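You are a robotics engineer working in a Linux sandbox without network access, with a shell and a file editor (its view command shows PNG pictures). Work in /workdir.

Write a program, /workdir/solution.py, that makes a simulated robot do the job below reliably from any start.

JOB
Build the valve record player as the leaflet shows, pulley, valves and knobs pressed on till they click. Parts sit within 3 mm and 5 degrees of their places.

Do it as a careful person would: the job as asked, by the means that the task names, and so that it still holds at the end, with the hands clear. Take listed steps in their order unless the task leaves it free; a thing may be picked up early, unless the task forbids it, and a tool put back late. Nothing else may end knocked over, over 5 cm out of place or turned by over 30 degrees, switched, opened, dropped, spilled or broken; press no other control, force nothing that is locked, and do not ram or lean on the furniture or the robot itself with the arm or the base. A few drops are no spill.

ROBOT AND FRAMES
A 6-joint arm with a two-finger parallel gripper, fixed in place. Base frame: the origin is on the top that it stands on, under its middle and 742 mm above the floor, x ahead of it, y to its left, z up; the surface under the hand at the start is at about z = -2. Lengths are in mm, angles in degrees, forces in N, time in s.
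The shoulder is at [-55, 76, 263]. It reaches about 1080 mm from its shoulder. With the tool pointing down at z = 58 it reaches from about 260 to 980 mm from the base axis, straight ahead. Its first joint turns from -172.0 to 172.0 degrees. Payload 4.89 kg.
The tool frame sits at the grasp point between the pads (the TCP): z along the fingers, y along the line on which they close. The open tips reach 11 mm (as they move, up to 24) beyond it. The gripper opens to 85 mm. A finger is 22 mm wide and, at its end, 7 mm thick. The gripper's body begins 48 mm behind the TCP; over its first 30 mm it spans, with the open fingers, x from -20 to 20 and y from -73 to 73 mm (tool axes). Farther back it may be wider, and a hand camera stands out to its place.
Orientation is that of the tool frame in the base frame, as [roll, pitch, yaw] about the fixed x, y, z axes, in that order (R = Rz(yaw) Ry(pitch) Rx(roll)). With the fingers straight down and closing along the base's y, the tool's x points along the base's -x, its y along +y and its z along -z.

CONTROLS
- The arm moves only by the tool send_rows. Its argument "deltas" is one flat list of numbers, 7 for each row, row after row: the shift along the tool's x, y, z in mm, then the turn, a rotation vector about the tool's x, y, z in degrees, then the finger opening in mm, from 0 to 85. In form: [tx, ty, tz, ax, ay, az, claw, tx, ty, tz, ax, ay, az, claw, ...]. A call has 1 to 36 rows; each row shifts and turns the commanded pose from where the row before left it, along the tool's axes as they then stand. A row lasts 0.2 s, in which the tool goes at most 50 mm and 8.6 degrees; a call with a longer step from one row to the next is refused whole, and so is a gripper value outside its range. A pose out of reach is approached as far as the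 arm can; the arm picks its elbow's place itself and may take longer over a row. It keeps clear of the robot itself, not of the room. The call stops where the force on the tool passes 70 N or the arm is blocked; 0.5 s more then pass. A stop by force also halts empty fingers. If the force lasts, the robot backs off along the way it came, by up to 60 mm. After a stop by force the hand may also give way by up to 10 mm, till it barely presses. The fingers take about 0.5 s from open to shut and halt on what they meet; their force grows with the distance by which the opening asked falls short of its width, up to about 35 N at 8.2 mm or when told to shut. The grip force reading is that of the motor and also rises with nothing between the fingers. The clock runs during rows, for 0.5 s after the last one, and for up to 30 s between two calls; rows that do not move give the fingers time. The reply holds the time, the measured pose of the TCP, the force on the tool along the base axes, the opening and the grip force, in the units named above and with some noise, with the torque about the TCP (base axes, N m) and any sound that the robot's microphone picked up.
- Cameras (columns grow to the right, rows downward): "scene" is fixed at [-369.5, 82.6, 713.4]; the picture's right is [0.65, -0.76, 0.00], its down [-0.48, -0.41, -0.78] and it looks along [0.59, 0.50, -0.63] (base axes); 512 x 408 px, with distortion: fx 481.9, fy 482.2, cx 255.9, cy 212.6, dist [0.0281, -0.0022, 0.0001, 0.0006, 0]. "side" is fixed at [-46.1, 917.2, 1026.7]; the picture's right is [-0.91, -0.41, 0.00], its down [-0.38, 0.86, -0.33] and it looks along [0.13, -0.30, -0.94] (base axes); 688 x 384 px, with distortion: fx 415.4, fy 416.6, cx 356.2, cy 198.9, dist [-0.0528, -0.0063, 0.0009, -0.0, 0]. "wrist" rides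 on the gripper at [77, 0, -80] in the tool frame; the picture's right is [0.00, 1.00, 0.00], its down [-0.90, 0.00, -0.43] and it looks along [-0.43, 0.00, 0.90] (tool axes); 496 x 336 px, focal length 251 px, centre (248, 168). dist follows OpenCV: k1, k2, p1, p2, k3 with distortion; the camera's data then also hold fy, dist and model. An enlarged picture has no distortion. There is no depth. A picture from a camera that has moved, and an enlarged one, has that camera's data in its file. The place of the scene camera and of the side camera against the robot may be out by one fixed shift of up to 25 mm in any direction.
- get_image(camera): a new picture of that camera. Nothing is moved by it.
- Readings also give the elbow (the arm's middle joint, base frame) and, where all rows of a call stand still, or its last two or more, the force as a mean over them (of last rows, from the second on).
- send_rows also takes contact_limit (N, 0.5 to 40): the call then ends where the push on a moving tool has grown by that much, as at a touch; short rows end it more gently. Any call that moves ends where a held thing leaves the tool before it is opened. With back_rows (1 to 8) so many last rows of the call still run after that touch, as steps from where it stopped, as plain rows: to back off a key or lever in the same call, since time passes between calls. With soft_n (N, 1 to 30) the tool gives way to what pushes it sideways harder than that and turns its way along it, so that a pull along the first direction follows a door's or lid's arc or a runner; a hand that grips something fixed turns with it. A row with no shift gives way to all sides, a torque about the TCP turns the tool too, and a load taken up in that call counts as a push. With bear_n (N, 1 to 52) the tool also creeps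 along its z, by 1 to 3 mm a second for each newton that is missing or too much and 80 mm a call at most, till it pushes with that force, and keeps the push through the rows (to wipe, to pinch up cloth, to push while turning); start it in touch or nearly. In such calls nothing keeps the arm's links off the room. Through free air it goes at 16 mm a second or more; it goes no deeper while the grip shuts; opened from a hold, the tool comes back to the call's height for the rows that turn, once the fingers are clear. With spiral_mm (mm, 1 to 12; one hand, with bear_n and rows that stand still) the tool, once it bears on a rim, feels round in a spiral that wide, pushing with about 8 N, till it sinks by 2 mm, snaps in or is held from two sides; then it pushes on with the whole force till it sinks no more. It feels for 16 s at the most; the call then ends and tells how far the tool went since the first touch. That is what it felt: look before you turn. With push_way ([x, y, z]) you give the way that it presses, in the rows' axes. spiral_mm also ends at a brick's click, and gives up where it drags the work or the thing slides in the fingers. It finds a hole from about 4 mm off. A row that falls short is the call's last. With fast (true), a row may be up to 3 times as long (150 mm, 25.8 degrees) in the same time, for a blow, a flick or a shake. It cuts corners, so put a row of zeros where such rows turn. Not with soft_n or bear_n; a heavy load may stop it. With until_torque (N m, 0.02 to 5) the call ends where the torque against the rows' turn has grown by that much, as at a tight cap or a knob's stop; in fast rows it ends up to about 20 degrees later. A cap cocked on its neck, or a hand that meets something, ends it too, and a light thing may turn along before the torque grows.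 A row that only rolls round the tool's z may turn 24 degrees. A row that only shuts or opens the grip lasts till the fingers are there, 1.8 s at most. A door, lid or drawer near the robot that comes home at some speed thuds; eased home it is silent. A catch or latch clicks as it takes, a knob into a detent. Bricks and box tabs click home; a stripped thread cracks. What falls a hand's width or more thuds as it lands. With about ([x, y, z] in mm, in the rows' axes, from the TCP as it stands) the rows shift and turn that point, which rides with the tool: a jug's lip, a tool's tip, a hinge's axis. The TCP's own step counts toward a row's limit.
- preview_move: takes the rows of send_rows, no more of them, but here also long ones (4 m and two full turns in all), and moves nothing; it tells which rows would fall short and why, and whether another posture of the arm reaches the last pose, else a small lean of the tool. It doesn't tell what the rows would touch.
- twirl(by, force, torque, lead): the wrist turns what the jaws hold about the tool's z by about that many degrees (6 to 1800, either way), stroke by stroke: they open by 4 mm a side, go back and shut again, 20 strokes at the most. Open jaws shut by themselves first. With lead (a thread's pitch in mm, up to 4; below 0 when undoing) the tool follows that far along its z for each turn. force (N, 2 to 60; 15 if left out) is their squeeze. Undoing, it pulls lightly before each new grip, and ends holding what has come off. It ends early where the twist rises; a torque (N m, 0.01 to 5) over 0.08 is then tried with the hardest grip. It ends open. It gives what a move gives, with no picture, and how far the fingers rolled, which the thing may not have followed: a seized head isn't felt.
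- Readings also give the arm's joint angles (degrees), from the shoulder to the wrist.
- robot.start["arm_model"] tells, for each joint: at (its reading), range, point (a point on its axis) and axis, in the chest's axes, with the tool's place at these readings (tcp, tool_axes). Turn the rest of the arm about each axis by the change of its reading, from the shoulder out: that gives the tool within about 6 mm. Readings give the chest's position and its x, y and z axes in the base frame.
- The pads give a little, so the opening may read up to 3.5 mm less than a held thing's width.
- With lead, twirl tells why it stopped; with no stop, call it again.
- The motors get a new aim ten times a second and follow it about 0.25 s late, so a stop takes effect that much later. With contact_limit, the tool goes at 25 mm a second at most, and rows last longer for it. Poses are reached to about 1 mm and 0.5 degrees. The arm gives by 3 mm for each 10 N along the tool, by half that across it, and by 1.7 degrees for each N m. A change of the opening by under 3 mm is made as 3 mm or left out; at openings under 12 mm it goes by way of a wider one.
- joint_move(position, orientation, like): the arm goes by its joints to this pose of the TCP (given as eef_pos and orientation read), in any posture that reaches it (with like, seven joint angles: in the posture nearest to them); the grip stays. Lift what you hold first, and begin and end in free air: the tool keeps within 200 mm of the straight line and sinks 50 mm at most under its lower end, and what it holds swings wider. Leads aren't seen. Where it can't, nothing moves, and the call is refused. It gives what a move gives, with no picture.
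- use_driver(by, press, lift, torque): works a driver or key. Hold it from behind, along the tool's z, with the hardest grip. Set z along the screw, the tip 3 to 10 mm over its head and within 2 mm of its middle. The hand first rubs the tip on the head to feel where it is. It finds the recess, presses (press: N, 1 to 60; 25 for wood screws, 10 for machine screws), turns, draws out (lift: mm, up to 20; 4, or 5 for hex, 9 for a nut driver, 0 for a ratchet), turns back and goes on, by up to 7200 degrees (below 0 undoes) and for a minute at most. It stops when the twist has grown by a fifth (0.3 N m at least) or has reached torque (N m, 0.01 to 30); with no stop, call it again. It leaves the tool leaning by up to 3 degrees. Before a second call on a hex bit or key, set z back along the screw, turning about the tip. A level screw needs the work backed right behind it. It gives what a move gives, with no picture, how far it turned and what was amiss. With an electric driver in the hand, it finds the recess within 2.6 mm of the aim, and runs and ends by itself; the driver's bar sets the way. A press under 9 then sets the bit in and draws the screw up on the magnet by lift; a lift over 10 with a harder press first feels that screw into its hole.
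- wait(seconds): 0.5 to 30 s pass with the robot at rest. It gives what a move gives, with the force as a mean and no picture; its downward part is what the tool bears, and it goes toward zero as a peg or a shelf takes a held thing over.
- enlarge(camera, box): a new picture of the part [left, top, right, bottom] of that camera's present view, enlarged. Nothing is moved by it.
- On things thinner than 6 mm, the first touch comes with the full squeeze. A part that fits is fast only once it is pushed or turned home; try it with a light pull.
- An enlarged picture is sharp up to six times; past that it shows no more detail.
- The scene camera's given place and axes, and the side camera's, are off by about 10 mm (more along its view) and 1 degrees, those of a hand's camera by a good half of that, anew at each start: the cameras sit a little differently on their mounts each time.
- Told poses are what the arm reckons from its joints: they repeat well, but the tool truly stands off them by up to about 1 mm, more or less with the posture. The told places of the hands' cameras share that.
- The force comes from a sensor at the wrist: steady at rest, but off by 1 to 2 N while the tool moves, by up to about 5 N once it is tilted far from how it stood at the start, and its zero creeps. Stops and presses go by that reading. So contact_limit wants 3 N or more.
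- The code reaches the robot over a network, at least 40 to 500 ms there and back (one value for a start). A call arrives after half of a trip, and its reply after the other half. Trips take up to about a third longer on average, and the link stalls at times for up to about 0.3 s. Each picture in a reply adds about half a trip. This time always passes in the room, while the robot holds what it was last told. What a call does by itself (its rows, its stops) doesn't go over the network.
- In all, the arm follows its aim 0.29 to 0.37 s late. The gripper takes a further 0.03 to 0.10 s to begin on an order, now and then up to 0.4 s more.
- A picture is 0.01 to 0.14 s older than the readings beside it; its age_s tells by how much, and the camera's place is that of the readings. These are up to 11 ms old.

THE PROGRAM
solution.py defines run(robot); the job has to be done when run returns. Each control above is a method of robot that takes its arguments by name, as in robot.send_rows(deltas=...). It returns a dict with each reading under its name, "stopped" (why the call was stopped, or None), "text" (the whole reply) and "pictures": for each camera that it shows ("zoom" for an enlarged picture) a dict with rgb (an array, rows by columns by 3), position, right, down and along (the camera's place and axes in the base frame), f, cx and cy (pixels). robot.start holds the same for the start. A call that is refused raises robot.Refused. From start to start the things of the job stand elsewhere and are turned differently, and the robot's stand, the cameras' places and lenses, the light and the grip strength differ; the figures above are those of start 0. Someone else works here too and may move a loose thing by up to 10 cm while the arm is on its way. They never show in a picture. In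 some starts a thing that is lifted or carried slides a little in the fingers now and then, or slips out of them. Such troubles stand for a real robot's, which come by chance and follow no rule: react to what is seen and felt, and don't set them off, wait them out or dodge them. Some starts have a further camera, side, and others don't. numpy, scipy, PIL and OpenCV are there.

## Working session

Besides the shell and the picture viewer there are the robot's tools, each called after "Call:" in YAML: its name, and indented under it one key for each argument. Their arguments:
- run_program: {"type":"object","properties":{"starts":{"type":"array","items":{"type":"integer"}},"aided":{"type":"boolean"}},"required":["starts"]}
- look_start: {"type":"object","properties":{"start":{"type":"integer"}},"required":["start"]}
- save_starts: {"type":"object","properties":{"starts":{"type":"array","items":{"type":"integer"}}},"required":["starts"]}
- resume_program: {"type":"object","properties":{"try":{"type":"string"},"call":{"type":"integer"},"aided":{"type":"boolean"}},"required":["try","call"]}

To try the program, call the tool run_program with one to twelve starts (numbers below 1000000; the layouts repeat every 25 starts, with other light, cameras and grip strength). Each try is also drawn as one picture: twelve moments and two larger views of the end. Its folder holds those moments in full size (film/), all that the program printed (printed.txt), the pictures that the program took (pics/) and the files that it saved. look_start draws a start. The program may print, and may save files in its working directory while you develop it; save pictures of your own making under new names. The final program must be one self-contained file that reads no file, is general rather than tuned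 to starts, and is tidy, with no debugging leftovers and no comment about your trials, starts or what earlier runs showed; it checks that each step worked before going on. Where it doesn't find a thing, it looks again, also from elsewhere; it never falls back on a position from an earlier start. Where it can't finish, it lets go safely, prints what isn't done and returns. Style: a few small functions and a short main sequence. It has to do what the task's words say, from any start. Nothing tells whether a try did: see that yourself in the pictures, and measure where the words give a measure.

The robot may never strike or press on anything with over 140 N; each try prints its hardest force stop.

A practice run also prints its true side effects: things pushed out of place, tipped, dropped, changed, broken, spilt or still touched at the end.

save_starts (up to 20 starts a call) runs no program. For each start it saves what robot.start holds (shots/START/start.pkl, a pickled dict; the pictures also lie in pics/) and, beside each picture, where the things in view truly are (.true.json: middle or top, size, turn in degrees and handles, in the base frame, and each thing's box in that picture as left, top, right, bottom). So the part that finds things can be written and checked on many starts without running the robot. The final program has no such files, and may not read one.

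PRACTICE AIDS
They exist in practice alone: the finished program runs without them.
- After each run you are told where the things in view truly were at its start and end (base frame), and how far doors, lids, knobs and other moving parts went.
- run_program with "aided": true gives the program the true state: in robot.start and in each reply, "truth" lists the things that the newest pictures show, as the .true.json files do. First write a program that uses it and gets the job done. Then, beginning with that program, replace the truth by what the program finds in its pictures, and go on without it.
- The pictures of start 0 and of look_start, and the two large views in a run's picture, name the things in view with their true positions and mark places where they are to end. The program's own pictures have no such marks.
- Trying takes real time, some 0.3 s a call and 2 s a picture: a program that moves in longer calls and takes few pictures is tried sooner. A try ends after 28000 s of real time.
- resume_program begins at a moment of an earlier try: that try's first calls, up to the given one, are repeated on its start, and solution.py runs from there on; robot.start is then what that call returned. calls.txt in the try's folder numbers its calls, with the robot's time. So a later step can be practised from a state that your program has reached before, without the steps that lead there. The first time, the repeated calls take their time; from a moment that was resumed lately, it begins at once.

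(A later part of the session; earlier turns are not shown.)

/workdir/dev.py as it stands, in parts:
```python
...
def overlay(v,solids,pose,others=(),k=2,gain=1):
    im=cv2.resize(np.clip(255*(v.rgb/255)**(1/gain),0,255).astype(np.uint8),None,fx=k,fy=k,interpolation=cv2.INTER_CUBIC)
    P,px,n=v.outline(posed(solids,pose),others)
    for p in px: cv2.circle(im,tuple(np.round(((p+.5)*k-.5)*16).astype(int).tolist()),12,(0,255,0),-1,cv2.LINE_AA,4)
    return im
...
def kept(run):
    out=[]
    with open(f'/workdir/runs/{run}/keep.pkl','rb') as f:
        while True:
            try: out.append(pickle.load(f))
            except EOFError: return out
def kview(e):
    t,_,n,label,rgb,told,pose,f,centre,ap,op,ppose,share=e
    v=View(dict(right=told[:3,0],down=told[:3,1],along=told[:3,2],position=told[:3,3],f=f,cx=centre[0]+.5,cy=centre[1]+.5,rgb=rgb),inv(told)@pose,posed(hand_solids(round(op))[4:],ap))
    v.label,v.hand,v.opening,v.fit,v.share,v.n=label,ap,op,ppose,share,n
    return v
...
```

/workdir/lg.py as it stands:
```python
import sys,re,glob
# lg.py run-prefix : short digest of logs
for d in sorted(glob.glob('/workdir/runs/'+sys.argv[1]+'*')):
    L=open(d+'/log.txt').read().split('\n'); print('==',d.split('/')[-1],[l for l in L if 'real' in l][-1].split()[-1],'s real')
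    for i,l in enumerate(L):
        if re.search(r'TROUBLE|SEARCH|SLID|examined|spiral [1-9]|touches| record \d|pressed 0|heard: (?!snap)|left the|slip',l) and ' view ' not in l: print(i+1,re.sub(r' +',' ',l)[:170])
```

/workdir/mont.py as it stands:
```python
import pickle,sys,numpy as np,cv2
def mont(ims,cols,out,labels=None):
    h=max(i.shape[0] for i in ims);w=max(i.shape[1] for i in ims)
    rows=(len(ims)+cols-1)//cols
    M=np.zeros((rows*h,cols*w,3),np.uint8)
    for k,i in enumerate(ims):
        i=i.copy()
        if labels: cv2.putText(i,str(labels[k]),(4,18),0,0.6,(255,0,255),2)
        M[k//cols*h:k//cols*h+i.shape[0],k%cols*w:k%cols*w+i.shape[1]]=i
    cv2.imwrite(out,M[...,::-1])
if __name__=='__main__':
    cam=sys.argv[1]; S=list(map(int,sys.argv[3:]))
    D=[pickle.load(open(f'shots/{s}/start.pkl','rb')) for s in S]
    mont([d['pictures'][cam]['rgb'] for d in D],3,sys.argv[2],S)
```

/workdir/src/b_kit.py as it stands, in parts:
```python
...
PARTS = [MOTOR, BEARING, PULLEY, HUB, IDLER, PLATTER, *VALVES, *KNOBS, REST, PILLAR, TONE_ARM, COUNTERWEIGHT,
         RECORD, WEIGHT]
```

Call:
run_program:
  starts: [2,5,8,1,3,21,22,23,24,0,9,12]
  aided: true

```text
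start 2: the program ran to its end; ended at 930 s after 745 calls; force stops 0; side effects: none; picture: runs/026_start2/film.png
truly, at the start (base frame, mm): main bearing middle [254.0, 293.0, 13.0], turned 53.0 degrees; spindle hub middle [319.0, 166.0, 45.0], turned -129.0 degrees; drive motor middle [306.0, 260.0, 60.0], turned -129.0 degrees; vinyl single middle [843.0, 552.0, 48.0], turned -129.0 degrees; idler wheel middle [401.0, 267.0, 41.0], turned -129.0 degrees; arm pillar middle [564.0, 134.0, 49.0], turned -129.0 degrees; platter middle [697.0, 670.0, 34.0], turned -129.0 degrees; record weight middle [374.0, 122.0, 45.0], turned -129.0 degrees; tone arm middle [490.0, 471.0, 29.0], turned -39.0 degrees; arm rest middle [523.0, 84.0, 50.0], turned -129.0 degrees; counterweight middle [482.0, 33.0, 42.0], turned -129.0 degrees; motor pulley middle [265.0, 210.0, 41.0], turned -129.0 degrees; radio valve middle [510.0, 179.0, 58.0], turned -129.0 degrees; radio valve middle [469.0, 128.0, 58.0], turned -129.0 degrees; radio valve middle [428.0, 78.0, 58.0], turned -129.0 degrees; control knob middle [456.0, 223.0, 43.0], turned -129.0 degrees
truly, at the end (base frame, mm): main bearing middle [646.0, 397.0, 40.0], turned 44.0 degrees; spindle hub middle [646.0, 397.0, 65.0], turned -129.0 degrees; drive motor middle [768.0, 411.0, 48.0], turned -99.0 degrees; vinyl single middle [646.0, 397.0, 77.0], turned -124.0 degrees; idler wheel middle [747.0, 398.0, 67.0], turned -84.0 degrees; arm pillar middle [622.0, 260.0, 61.0], turned 171.0 degrees; platter middle [646.0, 397.0, 74.0], turned -159.0 degrees; record weight middle [645.0, 397.0, 88.0], turned -129.0 degrees; tone arm middle [575.0, 298.0, 87.0], turned -129.0 degrees; arm rest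 middle [547.0, 320.0, 61.0], turned -129.0 degrees; counterweight middle [646.0, 240.0, 90.0], turned -129.0 degrees; motor pulley middle [768.0, 411.0, 67.0], turned -99.0 degrees; radio valve middle [613.0, 200.0, 80.0], turned -126.0 degrees; radio valve middle [580.0, 226.0, 80.0], turned -124.0 degrees; radio valve middle [548.0, 253.0, 80.0], turned -137.0 degrees; control knob middle [513.0, 280.0, 58.0], turned -129.0 degrees
The record player is built.

start 5: the program ran to its end; ended at 1337 s after 1074 calls; force stops 0; side effects: none; picture: runs/026_start5/film.png
truly, at the start (base frame, mm): main bearing middle [19.0, 356.0, 13.0], turned -135.0 degrees; spindle hub middle [8.0, 496.0, 34.0], turned -95.0 degrees; drive motor middle [85.0, 368.0, 60.0], turned -85.0 degrees; vinyl single middle [272.0, 950.0, 48.0], turned -85.0 degrees; idler wheel middle [150.0, 438.0, 41.0], turned -85.0 degrees; arm pillar middle [359.0, 455.0, 49.0], turned -85.0 degrees; platter middle [85.0, 935.0, 34.0], turned -85.0 degrees; record weight middle [230.0, 314.0, 45.0], turned -85.0 degrees; tone arm middle [72.0, 648.0, 29.0], turned 5.0 degrees; arm rest middle [364.0, 390.0, 50.0], turned -85.0 degrees; counterweight middle [369.0, 326.0, 42.0], turned -85.0 degrees; motor pulley middle [90.0, 303.0, 41.0], turned -85.0 degrees; radio valve middle [289.0, 450.0, 58.0], turned -85.0 degrees; radio valve middle [294.0, 385.0, 58.0], turned -85.0 degrees; radio valve middle [300.0, 320.0, 58.0], turned -85.0 degrees; control knob middle [219.0, 444.0, 43.0], turned -85.0 degrees
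truly, at the end (base frame, mm): main bearing middle [237.0, 701.0, 40.0], turned -145.0 degrees; spindle hub middle [237.0, 701.0, 65.0], turned -106.0 degrees; drive motor middle [316.0, 796.0, 48.0], turned -55.0 degrees; vinyl single middle [237.0, 701.0, 77.0], turned -80.0 degrees; idler wheel middle [309.0, 772.0, 67.0], turned -40.0 degrees; arm pillar middle [313.0, 585.0, 61.0], turned -130.0 degrees; platter middle [237.0, 701.0, 74.0], turned -161.0 degrees; record weight middle [237.0, 702.0, 88.0], turned -85.0 degrees; tone arm middle [253.0, 580.0, 87.0], turned -86.0 degrees; arm rest middle [218.0, 577.0, 61.0], turned -86.0 degrees; counterweight middle [345.0, 587.0, 90.0], turned -85.0 degrees; motor pulley middle [316.0, 796.0, 67.0], turned -55.0 degrees; radio valve middle [349.0, 535.0, 80.0], turned -83.0 degrees; radio valve middle [307.0, 532.0, 80.0], turned -82.0 degrees; radio valve middle [265.0, 528.0, 80.0], turned -81.0 degrees; control knob middle [221.0, 525.0, 58.0], turned -83.0 degrees
Setback with the main bearing: the main bearing has been moved.
The record player is built.

start 8: the program ran to its end; ended at 1241 s after 1106 calls; force stops 0; side effects: none; picture: runs/026_start8/film.png
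truly, at the start (base frame, mm): main bearing middle [277.0, 350.0, 13.0], turned -93.0 degrees; spindle hub middle [233.0, 293.0, 34.0], turned 14.0 degrees; drive motor middle [280.0, 254.0, 60.0], turned -137.0 degrees; vinyl single middle [851.0, 473.0, 48.0], turned -137.0 degrees; idler wheel middle [376.0, 248.0, 41.0], turned -137.0 degrees; arm pillar middle [520.0, 96.0, 49.0], turned -137.0 degrees; platter middle [722.0, 610.0, 34.0], turned -137.0 degrees; record weight middle [329.0, 108.0, 45.0], turned -137.0 degrees; tone arm middle [490.0, 440.0, 29.0], turned -47.0 degrees; arm rest middle [473.0, 51.0, 50.0], turned -137.0 degrees; counterweight middle [426.0, 6.0, 42.0], turned -137.0 degrees; motor pulley middle [233.0, 210.0, 41.0], turned -137.0 degrees; radio valve middle [472.0, 147.0, 58.0], turned -137.0 degrees; radio valve middle [425.0, 102.0, 58.0], turned -137.0 degrees; radio valve middle [378.0, 57.0, 58.0], turned -137.0 degrees; control knob middle [424.0, 197.0, 43.0], turned -137.0 degrees
truly, at the end (base frame, mm): main bearing middle [635.0, 345.0, 40.0], turned -92.0 degrees; spindle hub middle [635.0, 345.0, 65.0], turned 12.0 degrees; drive motor middle [758.0, 342.0, 48.0], turned -99.0 degrees; vinyl single middle [635.0, 346.0, 77.0], turned -134.0 degrees; idler wheel middle [736.0, 333.0, 67.0], turned -91.0 degrees; arm pillar middle [592.0, 213.0, 61.0], turned 179.0 degrees; platter middle [635.0, 346.0, 74.0], turned -137.0 degrees; record weight middle [634.0, 346.0, 88.0], turned -137.0 degrees; tone arm middle [550.0, 256.0, 87.0], turned -136.0 degrees; arm rest middle [527.0, 282.0, 61.0], turned -137.0 degrees; counterweight middle [614.0, 190.0, 90.0], turned -136.0 degrees; motor pulley middle [758.0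, 342.0, 67.0], turned -136.0 degrees; radio valve middle [576.0, 154.0, 80.0], turned -132.0 degrees; radio valve middle [547.0, 184.0, 80.0], turned -133.0 degrees; radio valve middle [519.0, 215.0, 80.0], turned -133.0 degrees; control knob middle [488.0, 247.0, 58.0], turned -136.0 degrees
Setback with the drive motor: the drive motor has been moved.
The record player is built.

start 1: the program ran to its end; ended at 1061 s after 903 calls; force stops 0; side effects: none; picture: runs/026_start1/film.png
truly, at the start (base frame, mm): main bearing middle [335.0, 379.0, 13.0], turned 83.0 degrees; spindle hub middle [373.0, 333.0, 43.0], turned 147.0 degrees; drive motor middle [329.0, 219.0, 60.0], turned -130.0 degrees; vinyl single middle [869.0, 505.0, 48.0], turned -130.0 degrees; idler wheel middle [424.0, 225.0, 41.0], turned -130.0 degrees; arm pillar middle [586.0, 91.0, 49.0], turned -130.0 degrees; platter middle [724.0, 625.0, 34.0], turned -130.0 degrees; record weight middle [395.0, 80.0, 45.0], turned -130.0 degrees; tone arm middle [515.0, 429.0, 29.0], turned -40.0 degrees; arm rest middle [544.0, 41.0, 50.0], turned -130.0 degrees; counterweight middle [503.0, -9.0, 42.0], turned -130.0 degrees; motor pulley middle [287.0, 169.0, 41.0], turned -130.0 degrees; radio valve middle [532.0, 135.0, 58.0], turned -130.0 degrees; radio valve middle [490.0, 85.0, 58.0], turned -130.0 degrees; radio valve middle [449.0, 35.0, 58.0], turned -130.0 degrees; control knob middle [478.0, 180.0, 43.0], turned -130.0 degrees
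truly, at the end (base frame, mm): main bearing middle [670.0, 353.0, 40.0], turned 72.0 degrees; spindle hub middle [670.0, 353.0, 65.0], turned 137.0 degrees; drive motor middle [792.0, 366.0, 48.0], turned -99.0 degrees; vinyl single middle [669.0, 353.0, 77.0], turned -123.0 degrees; idler wheel middle [771.0, 353.0, 67.0], turned -78.0 degrees; arm pillar middle [644.0, 216.0, 61.0], turned 171.0 degrees; platter middle [670.0, 353.0, 74.0], turned -130.0 degrees; record weight middle [669.0, 353.0, 88.0], turned -130.0 degrees; tone arm middle [597.0, 254.0, 87.0], turned -129.0 degrees; arm rest middle [570.0, 276.0, 61.0], turned -130.0 degrees; counterweight middle [668.0, 196.0, 90.0], turned -130.0 degrees; motor pulley middle [792.0, 366.0, 67.0], turned -115.0 degrees; radio valve middle [635.0, 156.0, 80.0], turned -125.0 degrees; radio valve middle [603.0, 182.0, 80.0], turned -125.0 degrees; radio valve middle [570.0, 209.0, 80.0], turned -126.0 degrees; control knob middle [536.0, 237.0, 58.0], turned -129.0 degrees
Setback with the motor pulley: the motor pulley has been moved.
The record player is built.

start 3: the program ran to its end; ended at 1220 s after 882 calls; force stops 0; side effects: none; picture: runs/026_start3/film.png
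truly, at the start (base frame, mm): main bearing middle [55.0, 456.0, 28.0], turned -93.0 degrees; spindle hub middle [-26.0, 462.0, 34.0], turned 31.0 degrees; drive motor middle [51.0, 391.0, 60.0], turned -93.0 degrees; vinyl single middle [313.0, 944.0, 48.0], turned -93.0 degrees; idler wheel middle [125.0, 453.0, 41.0], turned -93.0 degrees; arm pillar middle [334.0, 442.0, 49.0], turned -93.0 degrees; platter middle [126.0, 953.0, 34.0], turned -93.0 degrees; record weight middle [188.0, 319.0, 45.0], turned -93.0 degrees; tone arm middle [75.0, 671.0, 29.0], turned -3.0 degrees; arm rest middle [331.0, 377.0, 50.0], turned -93.0 degrees; counterweight middle [328.0, 312.0, 42.0], turned -93.0 degrees; motor pulley middle [48.0, 326.0, 41.0], turned -93.0 degrees; radio valve middle [264.0, 446.0, 58.0], turned -93.0 degrees; radio valve middle [261.0, 381.0, 58.0], turned -93.0 degrees; radio valve middle [258.0, 316.0, 58.0], turned -93.0 degrees; control knob middle [194.0, 449.0, 43.0], turned -93.0 degrees
truly, at the end (base frame, mm): main bearing middle [245.0, 702.0, 40.0], turned -93.0 degrees; spindle hub middle [245.0, 702.0, 65.0], turned 29.0 degrees; drive motor middle [336.0, 787.0, 48.0], turned -61.0 degrees; vinyl single middle [245.0, 702.0, 77.0], turned -86.0 degrees; idler wheel middle [326.0, 764.0, 67.0], turned -48.0 degrees; arm pillar middle [306.0, 577.0, 61.0], turned -33.0 degrees; platter middle [245.0, 702.0, 74.0], turned 177.0 degrees; record weight middle [244.0, 702.0, 88.0], turned -93.0 degrees; tone arm middle [246.0, 579.0, 87.0], turned -92.0 degrees; arm rest middle [211.0, 582.0, 61.0], turned -93.0 degrees; counterweight middle [338.0, 576.0, 90.0], turned -98.0 degrees; motor pulley middle [336.0, 787.0, 67.0],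 turned -64.0 degrees; radio valve middle [335.0, 523.0, 80.0], turned -90.0 degrees; radio valve middle [293.0, 526.0, 80.0], turned -89.0 degrees; radio valve middle [251.0, 528.0, 80.0], turned -88.0 degrees; control knob middle [207.0, 530.0, 58.0], turned -93.0 degrees
Setback with the drive motor: the drive motor has been moved.
The record player is built.

start 21: the program ran to its end; ended at 1154 s after 938 calls; force stops 0; side effects: none; picture: runs/026_start21/film.png
truly, at the start (base frame, mm): main bearing middle [-14.0, 545.0, 13.0], turned -86.0 degrees; spindle hub middle [95.0, 530.0, 32.0], turned 107.0 degrees; drive motor middle [71.0, 387.0, 60.0], turned -84.0 degrees; vinyl single middle [242.0, 974.0, 48.0], turned -84.0 degrees; idler wheel middle [133.0, 460.0, 41.0], turned -84.0 degrees; arm pillar middle [394.0, 579.0, 11.0], turned 6.0 degrees; platter middle [55.0, 954.0, 34.0], turned -84.0 degrees; record weight middle [217.0, 338.0, 45.0], turned -84.0 degrees; tone arm middle [50.0, 667.0, 29.0], turned 6.0 degrees; arm rest middle [349.0, 418.0, 50.0], turned -84.0 degrees; counterweight middle [356.0, 353.0, 42.0], turned -84.0 degrees; motor pulley middle [78.0, 323.0, 41.0], turned -84.0 degrees; radio valve middle [272.0, 475.0, 58.0], turned -84.0 degrees; radio valve middle [279.0, 410.0, 58.0], turned -84.0 degrees; radio valve middle [286.0, 346.0, 58.0], turned -84.0 degrees; control knob middle [203.0, 467.0, 43.0], turned -84.0 degrees
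truly, at the end (base frame, mm): main bearing middle [213.0, 725.0, 40.0], turned -96.0 degrees; spindle hub middle [213.0, 725.0, 65.0], turned 15.0 degrees; drive motor middle [289.0, 822.0, 48.0], turned -54.0 degrees; vinyl single middle [213.0, 725.0, 77.0], turned -73.0 degrees; idler wheel middle [283.0, 798.0, 67.0], turned -39.0 degrees; arm pillar middle [293.0, 611.0, 61.0], turned -119.0 degrees; platter middle [213.0, 725.0, 74.0], turned -159.0 degrees; record weight middle [212.0, 725.0, 88.0], turned -84.0 degrees; tone arm middle [233.0, 605.0, 87.0], turned -84.0 degrees; arm rest middle [199.0, 601.0, 62.0], turned -84.0 degrees; counterweight middle [325.0, 615.0, 90.0], turned -84.0 degrees; motor pulley middle [289.0, 822.0, 67.0], turned -69.0 degrees; radio valve middle [330.0, 563.0, 80.0], turned -80.0 degrees; radio valve middle [288.0, 558.0, 80.0], turned -81.0 degrees; radio valve middle [247.0, 554.0, 80.0], turned -80.0 degrees; control knob middle [202.0, 549.0, 58.0], turned -84.0 degrees
Setback with the motor pulley: the motor pulley has been moved.
The record player is built.

start 22: the program ran to its end; ended at 915 s after 865 calls; force stops 0; side effects: none; picture: runs/026_start22/film.png
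truly, at the start (base frame, mm): main bearing middle [91.0, 462.0, 22.0], turned -105.0 degrees; spindle hub middle [171.0, 276.0, 45.0], turned -94.0 degrees; drive motor middle [105.0, 345.0, 60.0], turned -94.0 degrees; vinyl single middle [373.0, 895.0, 48.0], turned -94.0 degrees; idler wheel middle [179.0, 406.0, 41.0], turned -94.0 degrees; arm pillar middle [388.0, 393.0, 49.0], turned -94.0 degrees; platter middle [185.0, 906.0, 34.0], turned -94.0 degrees; record weight middle [241.0, 272.0, 45.0], turned -94.0 degrees; tone arm middle [132.0, 624.0, 29.0], turned -4.0 degrees; arm rest middle [384.0, 328.0, 50.0], turned -94.0 degrees; counterweight middle [380.0, 263.0, 42.0], turned -94.0 degrees; motor pulley middle [101.0, 280.0, 41.0], turned -94.0 degrees; radio valve middle [318.0, 397.0, 58.0], turned -94.0 degrees; radio valve middle [314.0, 332.0, 58.0], turned -94.0 degrees; radio valve middle [310.0, 267.0, 58.0], turned -94.0 degrees; control knob middle [249.0, 401.0, 43.0], turned -94.0 degrees
truly, at the end (base frame, mm): main bearing middle [302.0, 654.0, 40.0], turned -169.0 degrees; spindle hub middle [302.0, 654.0, 65.0], turned -138.0 degrees; drive motor middle [393.0, 736.0, 48.0], turned -64.0 degrees; vinyl single middle [302.0, 655.0, 77.0], turned -88.0 degrees; idler wheel middle [384.0, 714.0, 67.0], turned -48.0 degrees; arm pillar middle [361.0, 527.0, 61.0], turned -34.0 degrees; platter middle [303.0, 655.0, 74.0], turned -108.0 degrees; record weight middle [302.0, 654.0, 88.0], turned -94.0 degrees; tone arm middle [302.0, 531.0, 87.0], turned -94.0 degrees; arm rest middle [266.0, 534.0, 61.0], turned -94.0 degrees; counterweight middle [393.0, 526.0, 90.0], turned -94.0 degrees; motor pulley middle [393.0, 736.0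, 67.0], turned -64.0 degrees; radio valve middle [390.0, 474.0, 80.0], turned -90.0 degrees; radio valve middle [348.0, 477.0, 80.0], turned -89.0 degrees; radio valve middle [306.0, 479.0, 80.0], turned -88.0 degrees; control knob middle [262.0, 482.0, 58.0], turned -94.0 degrees
The record player is built.

start 23: the program ran to its end; ended at 927 s after 823 calls; force stops 0; side effects: none; picture: runs/026_start23/film.png
truly, at the start (base frame, mm): main bearing middle [378.0, 221.0, 13.0], turned -91.0 degrees; spindle hub middle [373.0, 46.0, 45.0], turned -139.0 degrees; drive motor middle [376.0, 141.0, 60.0], turned -139.0 degrees; vinyl single middle [956.0, 336.0, 48.0], turned -139.0 degrees; idler wheel middle [471.0, 131.0, 41.0], turned -139.0 degrees; arm pillar middle [609.0, -27.0, 49.0], turned -139.0 degrees; platter middle [832.0, 478.0, 34.0], turned -139.0 degrees; record weight middle [419.0, -7.0, 45.0], turned -139.0 degrees; tone arm middle [594.0, 318.0, 29.0], turned -49.0 degrees; arm rest middle [560.0, -70.0, 50.0], turned -139.0 degrees; counterweight middle [511.0, -112.0, 42.0], turned -139.0 degrees; motor pulley middle [327.0, 99.0, 41.0], turned -139.0 degrees; radio valve middle [563.0, 26.0, 58.0], turned -139.0 degrees; radio valve middle [514.0, -17.0, 58.0], turned -139.0 degrees; radio valve middle [465.0, -60.0, 58.0], turned -139.0 degrees; control knob middle [517.0, 79.0, 43.0], turned -139.0 degrees
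truly, at the end (base frame, mm): main bearing middle [735.0, 217.0, 40.0], turned -94.0 degrees; spindle hub middle [735.0, 217.0, 65.0], turned -139.0 degrees; drive motor middle [858.0, 210.0, 48.0], turned -102.0 degrees; vinyl single middle [735.0, 217.0, 77.0], turned -130.0 degrees; idler wheel middle [835.0, 202.0, 67.0], turned -94.0 degrees; arm pillar middle [687.0, 87.0, 61.0], turned 161.0 degrees; platter middle [735.0, 217.0, 74.0], turned -139.0 degrees; record weight middle [734.0, 217.0, 88.0], turned -139.0 degrees; tone arm middle [647.0, 132.0, 87.0], turned -139.0 degrees; arm rest middle [624.0, 159.0, 61.0], turned -139.0 degrees; counterweight middle [707.0, 64.0, 90.0], turned -139.0 degrees; motor pulley middle [858.0, 210.0, 67.0], turned -109.0 degrees; radio valve middle [668.0, 29.0, 80.0], turned -136.0 degrees; radio valve middle [641.0, 60.0, 80.0], turned -136.0 degrees; radio valve middle [613.0, 92.0, 80.0], turned -135.0 degrees; control knob middle [584.0, 125.0, 58.0], turned -139.0 degrees
Setback with the drive motor: the drive motor has been moved.
The record player is built.

start 24: the program ran to its end; ended at 1001 s after 934 calls; force stops 0; side effects: none; picture: runs/026_start24/film.png
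truly, at the start (base frame, mm): main bearing middle [144.0, 519.0, 22.0], turned 179.0 degrees; spindle hub middle [173.0, 295.0, 45.0], turned -91.0 degrees; drive motor middle [104.0, 361.0, 60.0], turned -91.0 degrees; vinyl single middle [346.0, 923.0, 48.0], turned -91.0 degrees; idler wheel middle [175.0, 425.0, 41.0], turned -91.0 degrees; arm pillar middle [385.0, 422.0, 49.0], turned -91.0 degrees; platter middle [158.0, 925.0, 34.0], turned -91.0 degrees; record weight middle [243.0, 294.0, 45.0], turned -91.0 degrees; tone arm middle [118.0, 641.0, 29.0], turned -1.0 degrees; arm rest middle [384.0, 357.0, 50.0], turned -91.0 degrees; counterweight middle [383.0, 292.0, 42.0], turned -91.0 degrees; motor pulley middle [103.0, 296.0, 41.0], turned -91.0 degrees; radio valve middle [315.0, 423.0, 58.0], turned -91.0 degrees; radio valve middle [314.0, 358.0, 58.0], turned -91.0 degrees; radio valve middle [313.0, 293.0, 58.0], turned -91.0 degrees; control knob middle [245.0, 424.0, 43.0], turned -91.0 degrees
truly, at the end (base frame, mm): main bearing middle [286.0, 679.0, 40.0], turned 171.0 degrees; spindle hub middle [286.0, 678.0, 65.0], turned -92.0 degrees; drive motor middle [374.0, 766.0, 48.0], turned -61.0 degrees; vinyl single middle [287.0, 679.0, 77.0], turned -85.0 degrees; idler wheel middle [365.0, 743.0, 67.0], turned -46.0 degrees; arm pillar middle [351.0, 556.0, 61.0], turned -151.0 degrees; platter middle [287.0, 679.0, 74.0], turned -136.0 degrees; record weight middle [286.0, 678.0, 88.0], turned -91.0 degrees; tone arm middle [291.0, 557.0, 87.0], turned -91.0 degrees; arm rest middle [257.0, 557.0, 62.0], turned -91.0 degrees; counterweight middle [383.0, 556.0, 90.0], turned -91.0 degrees; motor pulley middle [374.0, 766.0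, 67.0], turned -76.0 degrees; radio valve middle [383.0, 503.0, 80.0], turned -81.0 degrees; radio valve middle [341.0, 504.0, 80.0], turned -87.0 degrees; radio valve middle [299.0, 505.0, 80.0], turned -87.0 degrees; control knob middle [254.0, 505.0, 58.0], turned -89.0 degrees
The record player is built.

start 0: the program ran to its end; ended at 849 s after 962 calls; force stops 0; side effects: none; picture: runs/026_start0/film.png
truly, at the start (base frame, mm): main bearing middle [-8.0, 359.0, 13.0], turned 18.0 degrees; spindle hub middle [139.0, 284.0, 45.0], turned -94.0 degrees; drive motor middle [74.0, 354.0, 60.0], turned -94.0 degrees; vinyl single middle [345.0, 902.0, 48.0], turned -94.0 degrees; idler wheel middle [148.0, 414.0, 41.0], turned -94.0 degrees; arm pillar middle [358.0, 400.0, 49.0], turned -94.0 degrees; platter middle [158.0, 914.0, 34.0], turned -94.0 degrees; record weight middle [209.0, 279.0, 45.0], turned -94.0 degrees; tone arm middle [103.0, 632.0, 29.0], turned -4.0 degrees; arm rest middle [353.0, 335.0, 50.0], turned -94.0 degrees; counterweight middle [349.0, 270.0, 42.0], turned -94.0 degrees; motor pulley middle [70.0, 289.0, 41.0], turned -94.0 degrees; radio valve middle [288.0, 404.0, 58.0], turned -94.0 degrees; radio valve middle [283.0, 339.0, 58.0], turned -94.0 degrees; radio valve middle [279.0, 275.0, 58.0], turned -94.0 degrees; control knob middle [218.0, 409.0, 43.0], turned -94.0 degrees
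truly, at the end (base frame, mm): main bearing middle [273.0, 661.0, 40.0], turned 13.0 degrees; spindle hub middle [273.0, 661.0, 65.0], turned -123.0 degrees; drive motor middle [365.0, 744.0, 48.0], turned -64.0 degrees; vinyl single middle [273.0, 662.0, 77.0], turned -91.0 degrees; idler wheel middle [355.0, 721.0, 67.0], turned -49.0 degrees; arm pillar middle [332.0, 535.0, 61.0], turned -139.0 degrees; platter middle [273.0, 662.0, 74.0], turned -124.0 degrees; record weight middle [272.0, 661.0, 88.0], turned -94.0 degrees; tone arm middle [272.0, 538.0, 87.0], turned -93.0 degrees; arm rest middle [237.0, 541.0, 61.0], turned -94.0 degrees; counterweight middle [363.0, 534.0, 90.0], turned -94.0 degrees; motor pulley middle [365.0, 744.0, 67.0], turned -63.0 degrees; radio valve middle [360.0, 481.0, 80.0], turned -89.0 degrees; radio valve middle [317.0, 483.0, 80.0], turned -90.0 degrees; radio valve middle [276.0, 486.0, 80.0], turned -90.0 degrees; control knob middle [232.0, 490.0, 58.0], turned -95.0 degrees
The record player is built.

start 9: the program ran to its end; ended at 1115 s after 725 calls; force stops 0; side effects: none; picture: runs/026_start9/film.png
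truly, at the start (base frame, mm): main bearing middle [-15.0, 407.0, 10.0], turned 101.0 degrees; spindle hub middle [132.0, 310.0, 45.0], turned -83.0 degrees; drive motor middle [54.0, 367.0, 60.0], turned -83.0 degrees; vinyl single middle [219.0, 956.0, 48.0], turned -83.0 degrees; idler wheel middle [116.0, 439.0, 41.0], turned -83.0 degrees; arm pillar middle [378.0, 531.0, 11.0], turned 11.0 degrees; platter middle [32.0, 933.0, 34.0], turned -83.0 degrees; record weight middle [201.0, 319.0, 45.0], turned -83.0 degrees; tone arm middle [31.0, 646.0, 29.0], turned 7.0 degrees; arm rest middle [332.0, 400.0, 50.0], turned -83.0 degrees; counterweight middle [340.0, 336.0, 42.0], turned -83.0 degrees; motor pulley middle [62.0, 302.0, 41.0], turned -83.0 degrees; radio valve middle [255.0, 456.0, 58.0], turned -83.0 degrees; radio valve middle [263.0, 392.0, 58.0], turned -83.0 degrees; radio valve middle [271.0, 327.0, 58.0], turned -83.0 degrees; control knob middle [186.0, 448.0, 43.0], turned -83.0 degrees
truly, at the end (base frame, mm): main bearing middle [193.0, 705.0, 40.0], turned 111.0 degrees; spindle hub middle [193.0, 705.0, 65.0], turned -84.0 degrees; drive motor middle [268.0, 804.0, 48.0], turned -53.0 degrees; vinyl single middle [193.0, 705.0, 77.0], turned -77.0 degrees; idler wheel middle [262.0, 780.0, 67.0], turned -38.0 degrees; arm pillar middle [274.0, 593.0, 61.0], turned -103.0 degrees; platter middle [194.0, 705.0, 74.0], turned -143.0 degrees; record weight middle [194.0, 705.0, 88.0], turned -83.0 degrees; tone arm middle [215.0, 586.0, 87.0], turned -83.0 degrees; arm rest middle [179.0, 581.0, 61.0], turned -83.0 degrees; counterweight middle [306.0, 597.0, 90.0], turned -83.0 degrees; motor pulley middle [268.0, 804.0, 67.0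], turned -53.0 degrees; radio valve middle [311.0, 545.0, 80.0], turned -80.0 degrees; radio valve middle [270.0, 540.0, 80.0], turned -81.0 degrees; radio valve middle [228.0, 535.0, 80.0], turned -80.0 degrees; control knob middle [184.0, 530.0, 58.0], turned -83.0 degrees
The record player is built.

start 12: the program ran to its end; ended at 1341 s after 1166 calls; force stops 0; side effects: none; picture: runs/026_start12/film.png
truly, at the start (base frame, mm): main bearing middle [-1.0, 491.0, 22.0], turned -141.0 degrees; spindle hub middle [85.0, 518.0, 32.0], turned 84.0 degrees; drive motor middle [54.0, 366.0, 60.0], turned -84.0 degrees; vinyl single middle [223.0, 954.0, 48.0], turned -84.0 degrees; idler wheel middle [117.0, 438.0, 41.0], turned -84.0 degrees; arm pillar middle [325.0, 462.0, 49.0], turned -84.0 degrees; platter middle [37.0, 933.0, 34.0], turned -84.0 degrees; record weight middle [201.0, 317.0, 45.0], turned -84.0 degrees; tone arm middle [33.0, 645.0, 29.0], turned 6.0 degrees; arm rest middle [332.0, 397.0, 50.0], turned -84.0 degrees; counterweight middle [340.0, 333.0, 42.0], turned -84.0 degrees; motor pulley middle [62.0, 301.0, 41.0], turned -84.0 degrees; radio valve middle [256.0, 454.0, 58.0], turned -84.0 degrees; radio valve middle [263.0, 389.0, 58.0], turned -84.0 degrees; radio valve middle [270.0, 325.0, 58.0], turned -84.0 degrees; control knob middle [186.0, 446.0, 43.0], turned -84.0 degrees
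truly, at the end (base frame, mm): main bearing middle [195.0, 704.0, 40.0], turned -150.0 degrees; spindle hub middle [195.0, 704.0, 65.0], turned 174.0 degrees; drive motor middle [271.0, 802.0, 48.0], turned -54.0 degrees; vinyl single middle [195.0, 704.0, 77.0], turned -78.0 degrees; idler wheel middle [265.0, 778.0, 67.0], turned -39.0 degrees; arm pillar middle [275.0, 591.0, 61.0], turned -129.0 degrees; platter middle [195.0, 705.0, 74.0], turned -143.0 degrees; record weight middle [195.0, 705.0, 88.0], turned -84.0 degrees; tone arm middle [215.0, 584.0, 87.0], turned -83.0 degrees; arm rest middle [181.0, 580.0, 61.0], turned -83.0 degrees; counterweight middle [307.0, 596.0, 90.0], turned -84.0 degrees; motor pulley middle [271.0, 802.0, 67.0], turned -53.0 degrees; radio valve middle [313.0, 542.0, 80.0], turned -79.0 degrees; radio valve middle [271.0, 537.0, 80.0], turned -81.0 degrees; radio valve middle [229.0, 533.0, 80.0], turned -80.0 degrees; control knob middle [185.0, 528.0, 58.0], turned -69.0 degrees
Setback with the control knob: the control knob has been moved.
The record player is built.
```

```bash
cd /workdir; cp solution.py old/sol_026.py; for r in runs/026*; do echo ${r:9} $(grep "LEAN.*valve" $r/log.txt | sed 's/.*LEAN \(.\).*valve/\1/; s/ -\?[0-9.]*) tilt /):/' | tr '\n' ' '); done; for r in runs/026*; do echo -n "$(grep -c 'heard: snap' $r/log.txt) "; done; python lg.py 026 | grep -v examined | cut -c1-120
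```

```text
start0 b (0.1 0.3):0 a (-0.0 2.3):3 b (-0.1 1.2):1 a (1.0 0.3):1 b (0.9 -0.9):2 a (0.7 1.1):2
start1 b (0.6 0.4):1 a (-0.1 1.2):2 b (-1.2 0.7):1 a (-0.4 1.3):3 b (-0.9 0.0):0 a (-0.8 1.4):2
start12 b (-0.3 -0.0):0 a (-0.1 2.0):3 b (0.1 0.7):0 a (1.1 0.6):2 b (-0.6 0.5):0 a (-0.5 1.5):2
start2 b (-0.8 1.5):1 a (-0.8 1.5):2 b (0.4 0.7):1 a (-0.2 1.5):1 b (-0.4 0.8):0 a (-1.0 1.6):2
start21 b (-0.8 0.5):0 a (-0.7 1.5):2 b (-0.2 1.2):0 a (-0.2 1.2):1 b (-0.8 1.0):0 a (-0.6 2.0):2
start22 b (-0.0 -0.1):1 a (-0.1 0.9):2 b (0.6 -0.2):1 a (-0.5 1.8):2 b (0.1 1.7):3 a (1.2 0.8):2 b (1.2 0.8):2 a (1.2 0.8):2
start23 b (-0.5 0.0):1 a (-0.6 1.4):2 b (-1.1 0.1):1 a (-0.5 0.9):2 b (-0.4 0.4):0 a (-0.5 1.8):3
start24 b (-0.6 0.5):0 a (-0.7 1.5):3 b (-0.7 1.5):3 a (-0.7 1.5):2 b (-1.0 0.5):0 a (-1.0 1.5):2 b (-0.3 0.5):0 a (-1.3 1.5):2
start3 b (1.1 0.1):2 a (1.1 0.1):2 b (0.2 -0.0):0 a (0.2 1.0):3 b (0.3 -0.1):0 a (0.3 0.9):3
start5 b (-0.3 -0.9):1 a (0.8 -0.0):2 b (0.3 -1.1):0 a (1.4 -0.2):2 b (1.0 -1.3):1 a (1.1 -0.3):1
start8 b (0.2 0.6):0 a (0.2 0.6):1 b (0.7 0.9):1 a (-0.0 1.6):3 b (0.5 0.5):0 a (-0.2 1.1):3
start9 b (-0.6 0.6):0 a (0.4 0.5):2 b (-0.6 0.4):0 a (0.5 1.2):2 b (-0.6 1.0):0 a (-0.4 2.0):2
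6 6 6 6 6 6 6 6 6 6 6 6 == 026_start0 2042 s real
146  272.7 SLID [ 0.4 0.29 -1.41] [-0.01 0.12 0. ] 0.7
157  281.0 pressed 0 25 [-0.7 -2.1 13.2] [ 0.28 0.59 -3.09]
314  482.0 SLID [-0.8 0.32 1.12] [ 0.04 0.45 -0.01] 0.74
368  541.4 entered 4.2 [0.2 0.9 8.1] spiral 3
390  562.8 SEARCH radio valve
420  610.6 pressed 0 25 [-1.5 -2.4 19.6] [ 0.35 0.33 -2.3 ]
590  782.4 record 0 14 6
== 026_start1 2509 s real
152  371.4 TROUBLE the motor pulley has been moved
155  374.6 SEARCH motor pulley
196  448.8 pressed 0 25 [-0.6 0.8 13.4] [ 0.9 0.65 -4.7 ]
320  603.9 entered 4.2 [0.11 0.66 7.61] spiral 3
372  667.1 entered 4.0 [-0.82 -0.17 7.66] spiral 3
418  722.9 entered 4.11 [-0.77 -0.19 7.05] spiral 3
464  768.9 pressed 0 25 [-3.9 -2.4 20.2] [ 0.8 0.15 -4.71]
512  818.8 pressed 0 25 [-4.3 -2.7 26.5] [ 0.79 -0.34 -2.89]
661  988.5 record 0 12 3
== 026_start12 2708 s real
173  571.6 pressed 0 25 [-0.7 -0.9 15.1] [ 0.79 0.56 -4.4 ]
261  716.0 SLID [-0.74 -0.28 2.2 ] [-0. 0.31 0. ] 0.69
341  823.1 entered 4.0 [-0.52 0.52 8.34] spiral 3
362  847.3 SEARCH radio valve
419  938.0 TROUBLE the control knob has been moved
422  941.8 SEARCH control knob
465 1020.0 pressed 0 25 [-1.4 -5.1 24.3] [ 0.63 0.44 -3.9 ]
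513 1078.8 pressed 0 25 [ -3.9 -10.2 32.5] [-0.11 0.31 -0.4 ]
587 1172.9 entered 20.51 [-0.7 -0.98 4.62] spiral 3
659 1263.9 record 0 12 3
== 026_start2 2124 s real
277  461.0 entered 4.2 [-0.71 -0.62 7.2 ] spiral 3
300  485.4 SEARCH radio valve
331  548.5 entered 3.81 [-0.2 0.68 7.24] spiral 3
396  621.0 SEARCH radio valve
430  682.3 entered 11.01 [-0.6 0.4 6.73] spiral 3
596  864.1 record 0 12 3
== 026_start21 2480 s real
131  336.8 SEARCH arm pillar
202  492.7 TROUBLE the motor pulley has been moved
205  495.8 SEARCH motor pulley
245  568.1 pressed 0 25 [ 1.9 -2.6 13.7] [ 0.53 1.21 -4.1 ]
334  704.3 SLID [ 0.41 -0.19 -0.07] [ 0.01 0.51 -0.04] 0.66
531  907.6 pressed 0 25 [ 0.1 -6.5 19.7] [ 0.67 0.31 -2.3 ]
675 1081.5 record 15 12 9
== 026_start22 2059 s real
264  457.1 entered 4.1 [-0.45 0.72 8.03] spiral 3
310  511.0 entered 3.8 [-0.81 0.3 7.94] spiral 3
363  574.6 entered 4.3 [-0.22 0.18 8.05] spiral 3
384  596.3 SEARCH radio valve
404  639.4 SEARCH radio valve
536  795.2 SLID [-0. -0.53 -0.29] [-0.01 0.12 -0.97] 0.76
585  848.8 record 0 14 3
== 026_start23 2254 s real
85  187.1 TROUBLE the drive motor has been moved
88  190.1 SEARCH drive motor
190  395.5 entered 9.69 [-1.53 0.25 6.74] spiral 3
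197  401.1 pressed 0 25 [-4.2 1.5 19. ] [-0.15 -1.69 -2.29]
286  508.9 SLID [-0.76 0.17 1.6 ] [-0.03 0.08 0. ] 0.73
327  559.5 entered 4.0 [-0.95 0.27 8.22] spiral 3
374  612.5 entered 3.9 [-0.4 0.54 8.2 ] spiral 3
617  864.0 record 0 12 0
== 026_start24 2147 s real
147  354.1 SLID [ 0.81 -0.08 -1.08] [-0. -0.13 -0. ] 0.75
160  366.6 entered 9.31 [-1.69 -1.1 6.69] spiral 3
237  482.8 SLID [-0.62 -0.01 1.87] [ 0.02 0.21 -0.07] 0.63
292  547.3 SEARCH radio valve
425  722.2 pressed 0 25 [-1.2 -2.4 20.1] [ 0.67 0.38 -4.41]
597  924.8 record 0 12 3
== 026_start3 2658 s real
98  311.3 TROUBLE the drive motor has been moved
101  314.9 SEARCH drive motor
180  516.4 SLID [ 0.81 0.41 -1.6 ] [-0. 0.06 -0. ] 0.83
195  534.2 entered 8.7 [-1.45 -0.16 5.7 ] spiral 3
201  539.4 pressed 0 25 [-2.3 -3.6 13.3] [-0.17 -0.24 -2.5 ]
330  759.2 entered 4.1 [-1.06 -0.21 6.4 ] spiral 3
468  924.6 pressed 0 25 [-1.5 -3.2 18.4] [ 0.62 0.36 -2.4 ]
643 1136.9 record 15 12 12
== 026_start5 2865 s real
144  473.8 TROUBLE the main bearing has been moved
147  477.1 SEARCH main bearing
217  644.8 entered 9.7 [-0.2 -0.79 6.36] spiral 3
224  650.9 pressed 0 25 [-0.9 -1.5 15.5] [ 0.69 0.66 -5.1 ]
298  745.9 entered 12.12 [-0.17 -1.02 7.45] spiral 3
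319  790.5 SLID [-0.54 0.17 1.78] [-0.01 -0.14 0.03] 0.66
363  845.2 entered 3.6 [-0.33 -0.4 7.65] spiral 3
429  918.3 SEARCH radio valve
463  984.6 entered 4.2 [-0.07 0.64 7.94] spiral 3
512 1036.1 pressed 0 25 [-1.1 -0.9 5.8] [ 0.52 0.08 -2.21]
563 1092.5 entered 11.22 [-0.72 -0.4 7.45] spiral 3
569 1097.3 pressed 0 25 [-1.8 -3.9 19.5] [-0.88 -0.02 -2.12]
712 1265.7 record 0 12 3
== 026_start8 2702 s real
113  411.7 TROUBLE the drive motor has been moved
116  415.2 SEARCH drive motor
201  639.0 SLID [ 0.52 -0.18 -1.37] [0. 0.12 0. ] 0.75
216  657.5 entered 8.41 [-1.38 -1.07 7.06] spiral 3
291  756.6 SLID [-0.85 -0.66 1.83] [-0.03 0.5 0. ] 0.59
368  855.1 entered 4.0 [-0.76 -1.05 7.35] spiral 3
459  957.1 pressed 0 25 [-5. -2.6 18.8] [ 0.64 -0.64 -2.59]
503 1006.1 pressed 0 25 [-2.1 -3.4 17.5] [ 0.4 -0.31 -4.4 ]
640 1170.1 record 0 14 6
== 026_start9 2286 s real
119  276.8 SEARCH arm pillar
166  426.2 SLID [-0.57 -0.1 1.49] [-0. 0.57 -0.15] 0.86
192  460.1 SLID [ 0.8 -0.3 -1.43] [-0. -0.35 -0. ] 0.72
204  471.8 entered 8.86 [-1.13 -1.13 6.01] spiral 3
478  846.9 pressed 0 25 [-0.3 -2.8 20.7] [ 0.64 0.57 -4.41]
619 1036.7 record 0 12 3
```

```bash
cd /workdir; cat ih.py; python ih.py 026; grep -v "    \. " runs/023_start10/log.txt | cut -c1-140 | head -50; diff <(sed -n '/^class Resumed/,$p' runs/023_start10/solution.py | tail -30 | cut -c1-200) /dev/null
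```

```text
import sys,re,glob,numpy as np
np.set_printoptions(precision=1,suppress=True)
E=[]
for d in sorted(sum((glob.glob('/workdir/runs/'+a+'*') for a in sys.argv[1:]),[])):
    L=open(d+'/log.txt').read().split('\n')
    for i,l in enumerate(L):
        if '  in hand' in l and 'true (' in l:
            f=lambda s:np.array(s.split(),float)
            a=f(re.findall(r'\[(.*?)\]',l)[0]); t=f(re.findall(r'\((.*?)\)',l)[0]); sh=l.split('true')[0].split()[-1]; s=None
            if 'SLID' in L[i+1]: s=f(re.findall(r'\[(.*?)\]',L[i+1])[0])
            v=L[i+1+(s is not None)].split(); 
            if s is not None or np.abs(t-a).max()>1.6: print(d.split('/')[-1],v[2],' '.join(v[4:-3]),'true',t,'tilt',l.split()[-1],'plain',a,sh,'slid',s,v[-3])
            else: E.append(t-a)
print(len(E),np.mean(E,0),np.std(E,0))
026_start0 36 motor pulley true [-0.7 -0.2  0. ] tilt 0 plain [-0.9  0.5 -0. ] 0.62 slid [ 0.4  0.3 -1.4] 0.7
026_start0 51 radio valve true [-0.8  0.1  0.5] tilt 0 plain [-0.2  0.2  0. ] 0.66 slid [-0.8  0.3  1.1] 0.74
026_start0 63 control knob true [-43.3   0.4  30.4] tilt 0 plain [-0.   0.7  0. ] 0.81 slid None 0.81
026_start1 74 control knob true [-43.1   0.2  30.6] tilt 0 plain [-0.9  0.  -0. ] 0.79 slid None 0.79
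026_start12 50 platter true [ 0.5 -0.4  0.2] tilt 0 plain [ 0.3 -0.3  0. ] 0.56 slid [-0.7 -0.3  2.2] 0.69
026_start12 74 control knob true [-42.4   0.3  30.3] tilt 0 plain [-1.  -0.2  0. ] 0.81 slid None 0.81
026_start2 36 motor pulley true [-1.2 -1.5  0.5] tilt 0 plain [0.5 0.1 0. ] 0.69 slid None 0.69
026_start2 67 control knob true [-43.3   0.3  30.4] tilt 0 plain [0.  0.5 0. ] 0.76 slid None 0.76
026_start21 66 platter true [-0.5 -0.6  0. ] tilt 0 plain [ 0.2 -0.1 -0. ] 0.56 slid [ 0.4 -0.2 -0.1] 0.66
026_start21 81 control knob true [-42.9   0.1  30.4] tilt 0 plain [-0.2 -0.4  0. ] 0.82 slid None 0.82
026_start22 68 control knob true [-42.2  -0.1  30.6] tilt 0 plain [ 0.3 -0.2  0. ] 0.78 slid None 0.78
026_start22 77 tone arm true [-0.2 -0.8 -0.2] tilt 0 plain [ 0.2 -1.1 -0. ] 0.66 slid [-0.  -0.5 -0.3] 0.76
026_start23 52 platter true [1.1 0.7 0.2] tilt 0 plain [ 0.3  0.3 -0. ] 0.62 slid [-0.8  0.2  1.6] 0.73
026_start23 69 control knob true [-42.3   0.1  31.5] tilt 0 plain [-0.2  0.1  0. ] 0.81 slid None 0.81
026_start23 78 tone arm true [0.7 0.4 3.8] tilt 3 plain [-0.6  0.2  0. ] 0.82 slid None 0.82
026_start24 36 motor pulley true [ 0.2  0.5 -0.8] tilt 0 plain [-0.2 -0.1 -0. ] 0.62 slid [ 0.8 -0.1 -1.1] 0.75
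026_start24 46 platter true [ 0.5 -0.5 -0.4] tilt 0 plain [ 0.3  0.  -0. ] 0.54 slid [-0.6 -0.   1.9] 0.63
026_start24 64 control knob true [-42.6   0.6  30. ] tilt 0 plain [-0.1 -0.2  0. ] 0.77 slid None 0.77
026_start3 47 motor pulley true [ 0.2  0.3 -0.4] tilt 0 plain [-0.5  0.5 -0. ] 0.58 slid [ 0.8  0.4 -1.6] 0.83
026_start3 73 control knob true [-42.3   0.   30.4] tilt 0 plain [-0.5  0.8  0. ] 0.79 slid None 0.79
026_start3 82 tone arm true [ 1.1 -2.1  0.3] tilt 0 plain [ 0.3 -0.3 -0. ] 0.77 slid None 0.77
026_start5 65 platter true [ 0.7 -0.5  0.6] tilt 0 plain [ 0.4  0.2 -0. ] 0.58 slid [-0.5  0.2  1.8] 0.66
026_start5 84 control knob true [-41.8  -1.3  30.9] tilt 0 plain [-0.1 -0.4  0. ] 0.8 slid None 0.8
026_start5 85 control knob true [-41.6   0.2  31. ] tilt 0 plain [0.1 0.2 0. ] 0.79 slid None 0.79
026_start8 52 motor pulley true [-0.6  0.1  0.7] tilt 0 plain [-0.5 -0.1 -0. ] 0.63 slid [ 0.5 -0.2 -1.4] 0.75
026_start8 53 motor pulley true [-1.2  0.9  1.9] tilt 1 plain [-0.3  0.4  0. ] 0.7 slid None 0.7
026_start8 62 platter true [ 0.4 -0.4  0.5] tilt 0 plain [-0.3 -0.8 -0. ] 0.47 slid [-0.8 -0.7  1.8] 0.59
026_start8 78 control knob true [-42.7  -0.8  30.2] tilt 0 plain [-0.5 -0.1 -0. ] 0.73 slid None 0.73
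026_start9 43 main bearing true [-0.9 -0.1  1.4] tilt 1 plain [ 0.2 -0.1  0. ] 0.56 slid [-0.6 -0.1  1.5] 0.86
026_start9 46 motor pulley true [-0.5  0.5 -0.8] tilt 0 plain [-0.5  0.1 -0. ] 0.65 slid [ 0.8 -0.3 -1.4] 0.72
026_start9 47 motor pulley true [-1.9  0.2  1. ] tilt 0 plain [ 0.4  0.  -0. ] 0.72 slid None 0.72
026_start9 71 control knob true [-42.9   0.6  29.7] tilt 0 plain [-0.3 -0.1  0. ] 0.8 slid None 0.8
188 [-0.1 -0.1 -0. ] [0.6 0.5 0.6]
 876.8 STEP record
 882.9   view 1 record 0.74 real 1464
 882.9    off [-245.08   56.54   47.  ] [ 0.12  0.54 -0.  ]
 898.9 record 30 14 18
 921.7       aim [ 0.05 -0.06 -0.64]
 925.9   record put 24 50.08
 931.6   view 2 wrist 0 real 1530
 931.6    TRUE record [302.0, 721.0, 119.0] in hand [-44.78  -0.27  88.01]
 937.7       aim [ 0.7  -0.77  0.51]
 959.4   view 3 record 0.69 real 1574
 959.4    off [ 1.07  0.57 76.3 ] [ 1.07  0.57 -0.  ]
 959.4 STEP record weight
 959.4 plan record weight cost 3.3 w 52.0 tip [0.  0.  1.5] short 0 (0, 0) (0, 0) depth 15 tilt 0
 967.2   view 4 record weight 0.66 real 1580
 967.2    off [383.95 -37.45  34.99] [-1.05 -0.05 -0.01]
 972.8       aim [-0.15 -0.16 -0.4 ]
 980.2    in hand [0.02 0.3  0.02] [-0.    0.12 -0.  ] 0.83 free [-0.31  0.25  0.45] [ 0.    0.05 -0.  ] 0.92
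 980.2   view 5 held record weight 0.83 real 1607
 982.2       aim [-0.08 -0.36  0.03]
 984.7    entered 4.83 [ 1.3  0.5 -0.6] spiral 0
 986.7    left [ 0.48  0.36 -0.53] [ 0.8  0.1 -2.3]
 991.3   view 6 record weight 0.48 real 1656
 991.3    off [-0.63  0.07 78.3 ] [-0.63  0.07 -0.  ]
1,30d0
< def build(bench):
<     find_kit(bench)
<     take_stock(bench)
<     for part, _ in product(PARTS, range(2)):
<         if gets_boxed_in(bench, part):
<             attempt(bench, part, lay_out)
<     for part, tries in product(PARTS, range(10)):
<         if not is_done(bench, part):
<             if tries == 9:
<                 raise Trouble(f"the {part.name} will not go home")
<             attempt(bench, part, advance_record if part is RECORD else advance)
< 
< 
< def run(robot):
<     bench = Bench(robot)
<     try:
<         build(bench)
<         print("The record player is built.")
<     except (Trouble, robot.Refused) as trouble:
<         print(f"Stopped: {trouble}. Not done: {', '.join(p.name for p in PARTS if not is_done(bench, p))}.")
<     bench.arm.move(raised(bench.arm.aimed, 100))
< 
< def run(robot):
<     bench=resumed(robot)
<     try:
<         for part, tries in product(PARTS, range(4)):
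<             if not is_done(bench, part):
<                 attempt(bench, part, advance_record if part is RECORD else advance)
<     except Trouble as e: print(e)
<     bench.arm.move(raised(bench.arm.aimed, 100))
```

```bash
cd /workdir; cat > tune.py <<'EOF'
# tune.py part-name index run-prefixes : per-ring radial residuals in held views
from dev import *
import sys
part=[p for p in PARTS if p.name==sys.argv[1]][0]; S=part.solids[int(sys.argv[2])]
Vs=[]
for d in sorted(sum((glob.glob('/workdir/runs/'+a+'*') for a in sys.argv[3:]),[])):
    E=[e for e in kept(d.split('/')[-1]) if e[1]=='view' and e[3]=='held '+part.name][:1]
    Vs+=[kview(e) for e in E]
pickle.dump(Vs,open('/tmp/devw/held_%s.pkl'%part.name.replace(' ','_'),'wb')) if 0 else None
ims=[overlay(v,part.solids,v.fit,k=1) for v in Vs[:3]]+[np.clip(v.rgb,0,255).astype(np.uint8) for v in Vs[:3]]
cv2.imwrite('/workdir/v/a.png',np.vstack([np.hstack(ims[:3]),np.hstack(ims[3:])])[...,::-1])
EOF
python tune.py "motor pulley" 0 026_start0 026_start3 026_start8; cp v/a.png v/b.png; python tune.py "platter" 0 026_start12 026_start23 026_start8
```

```text
(no output)
```

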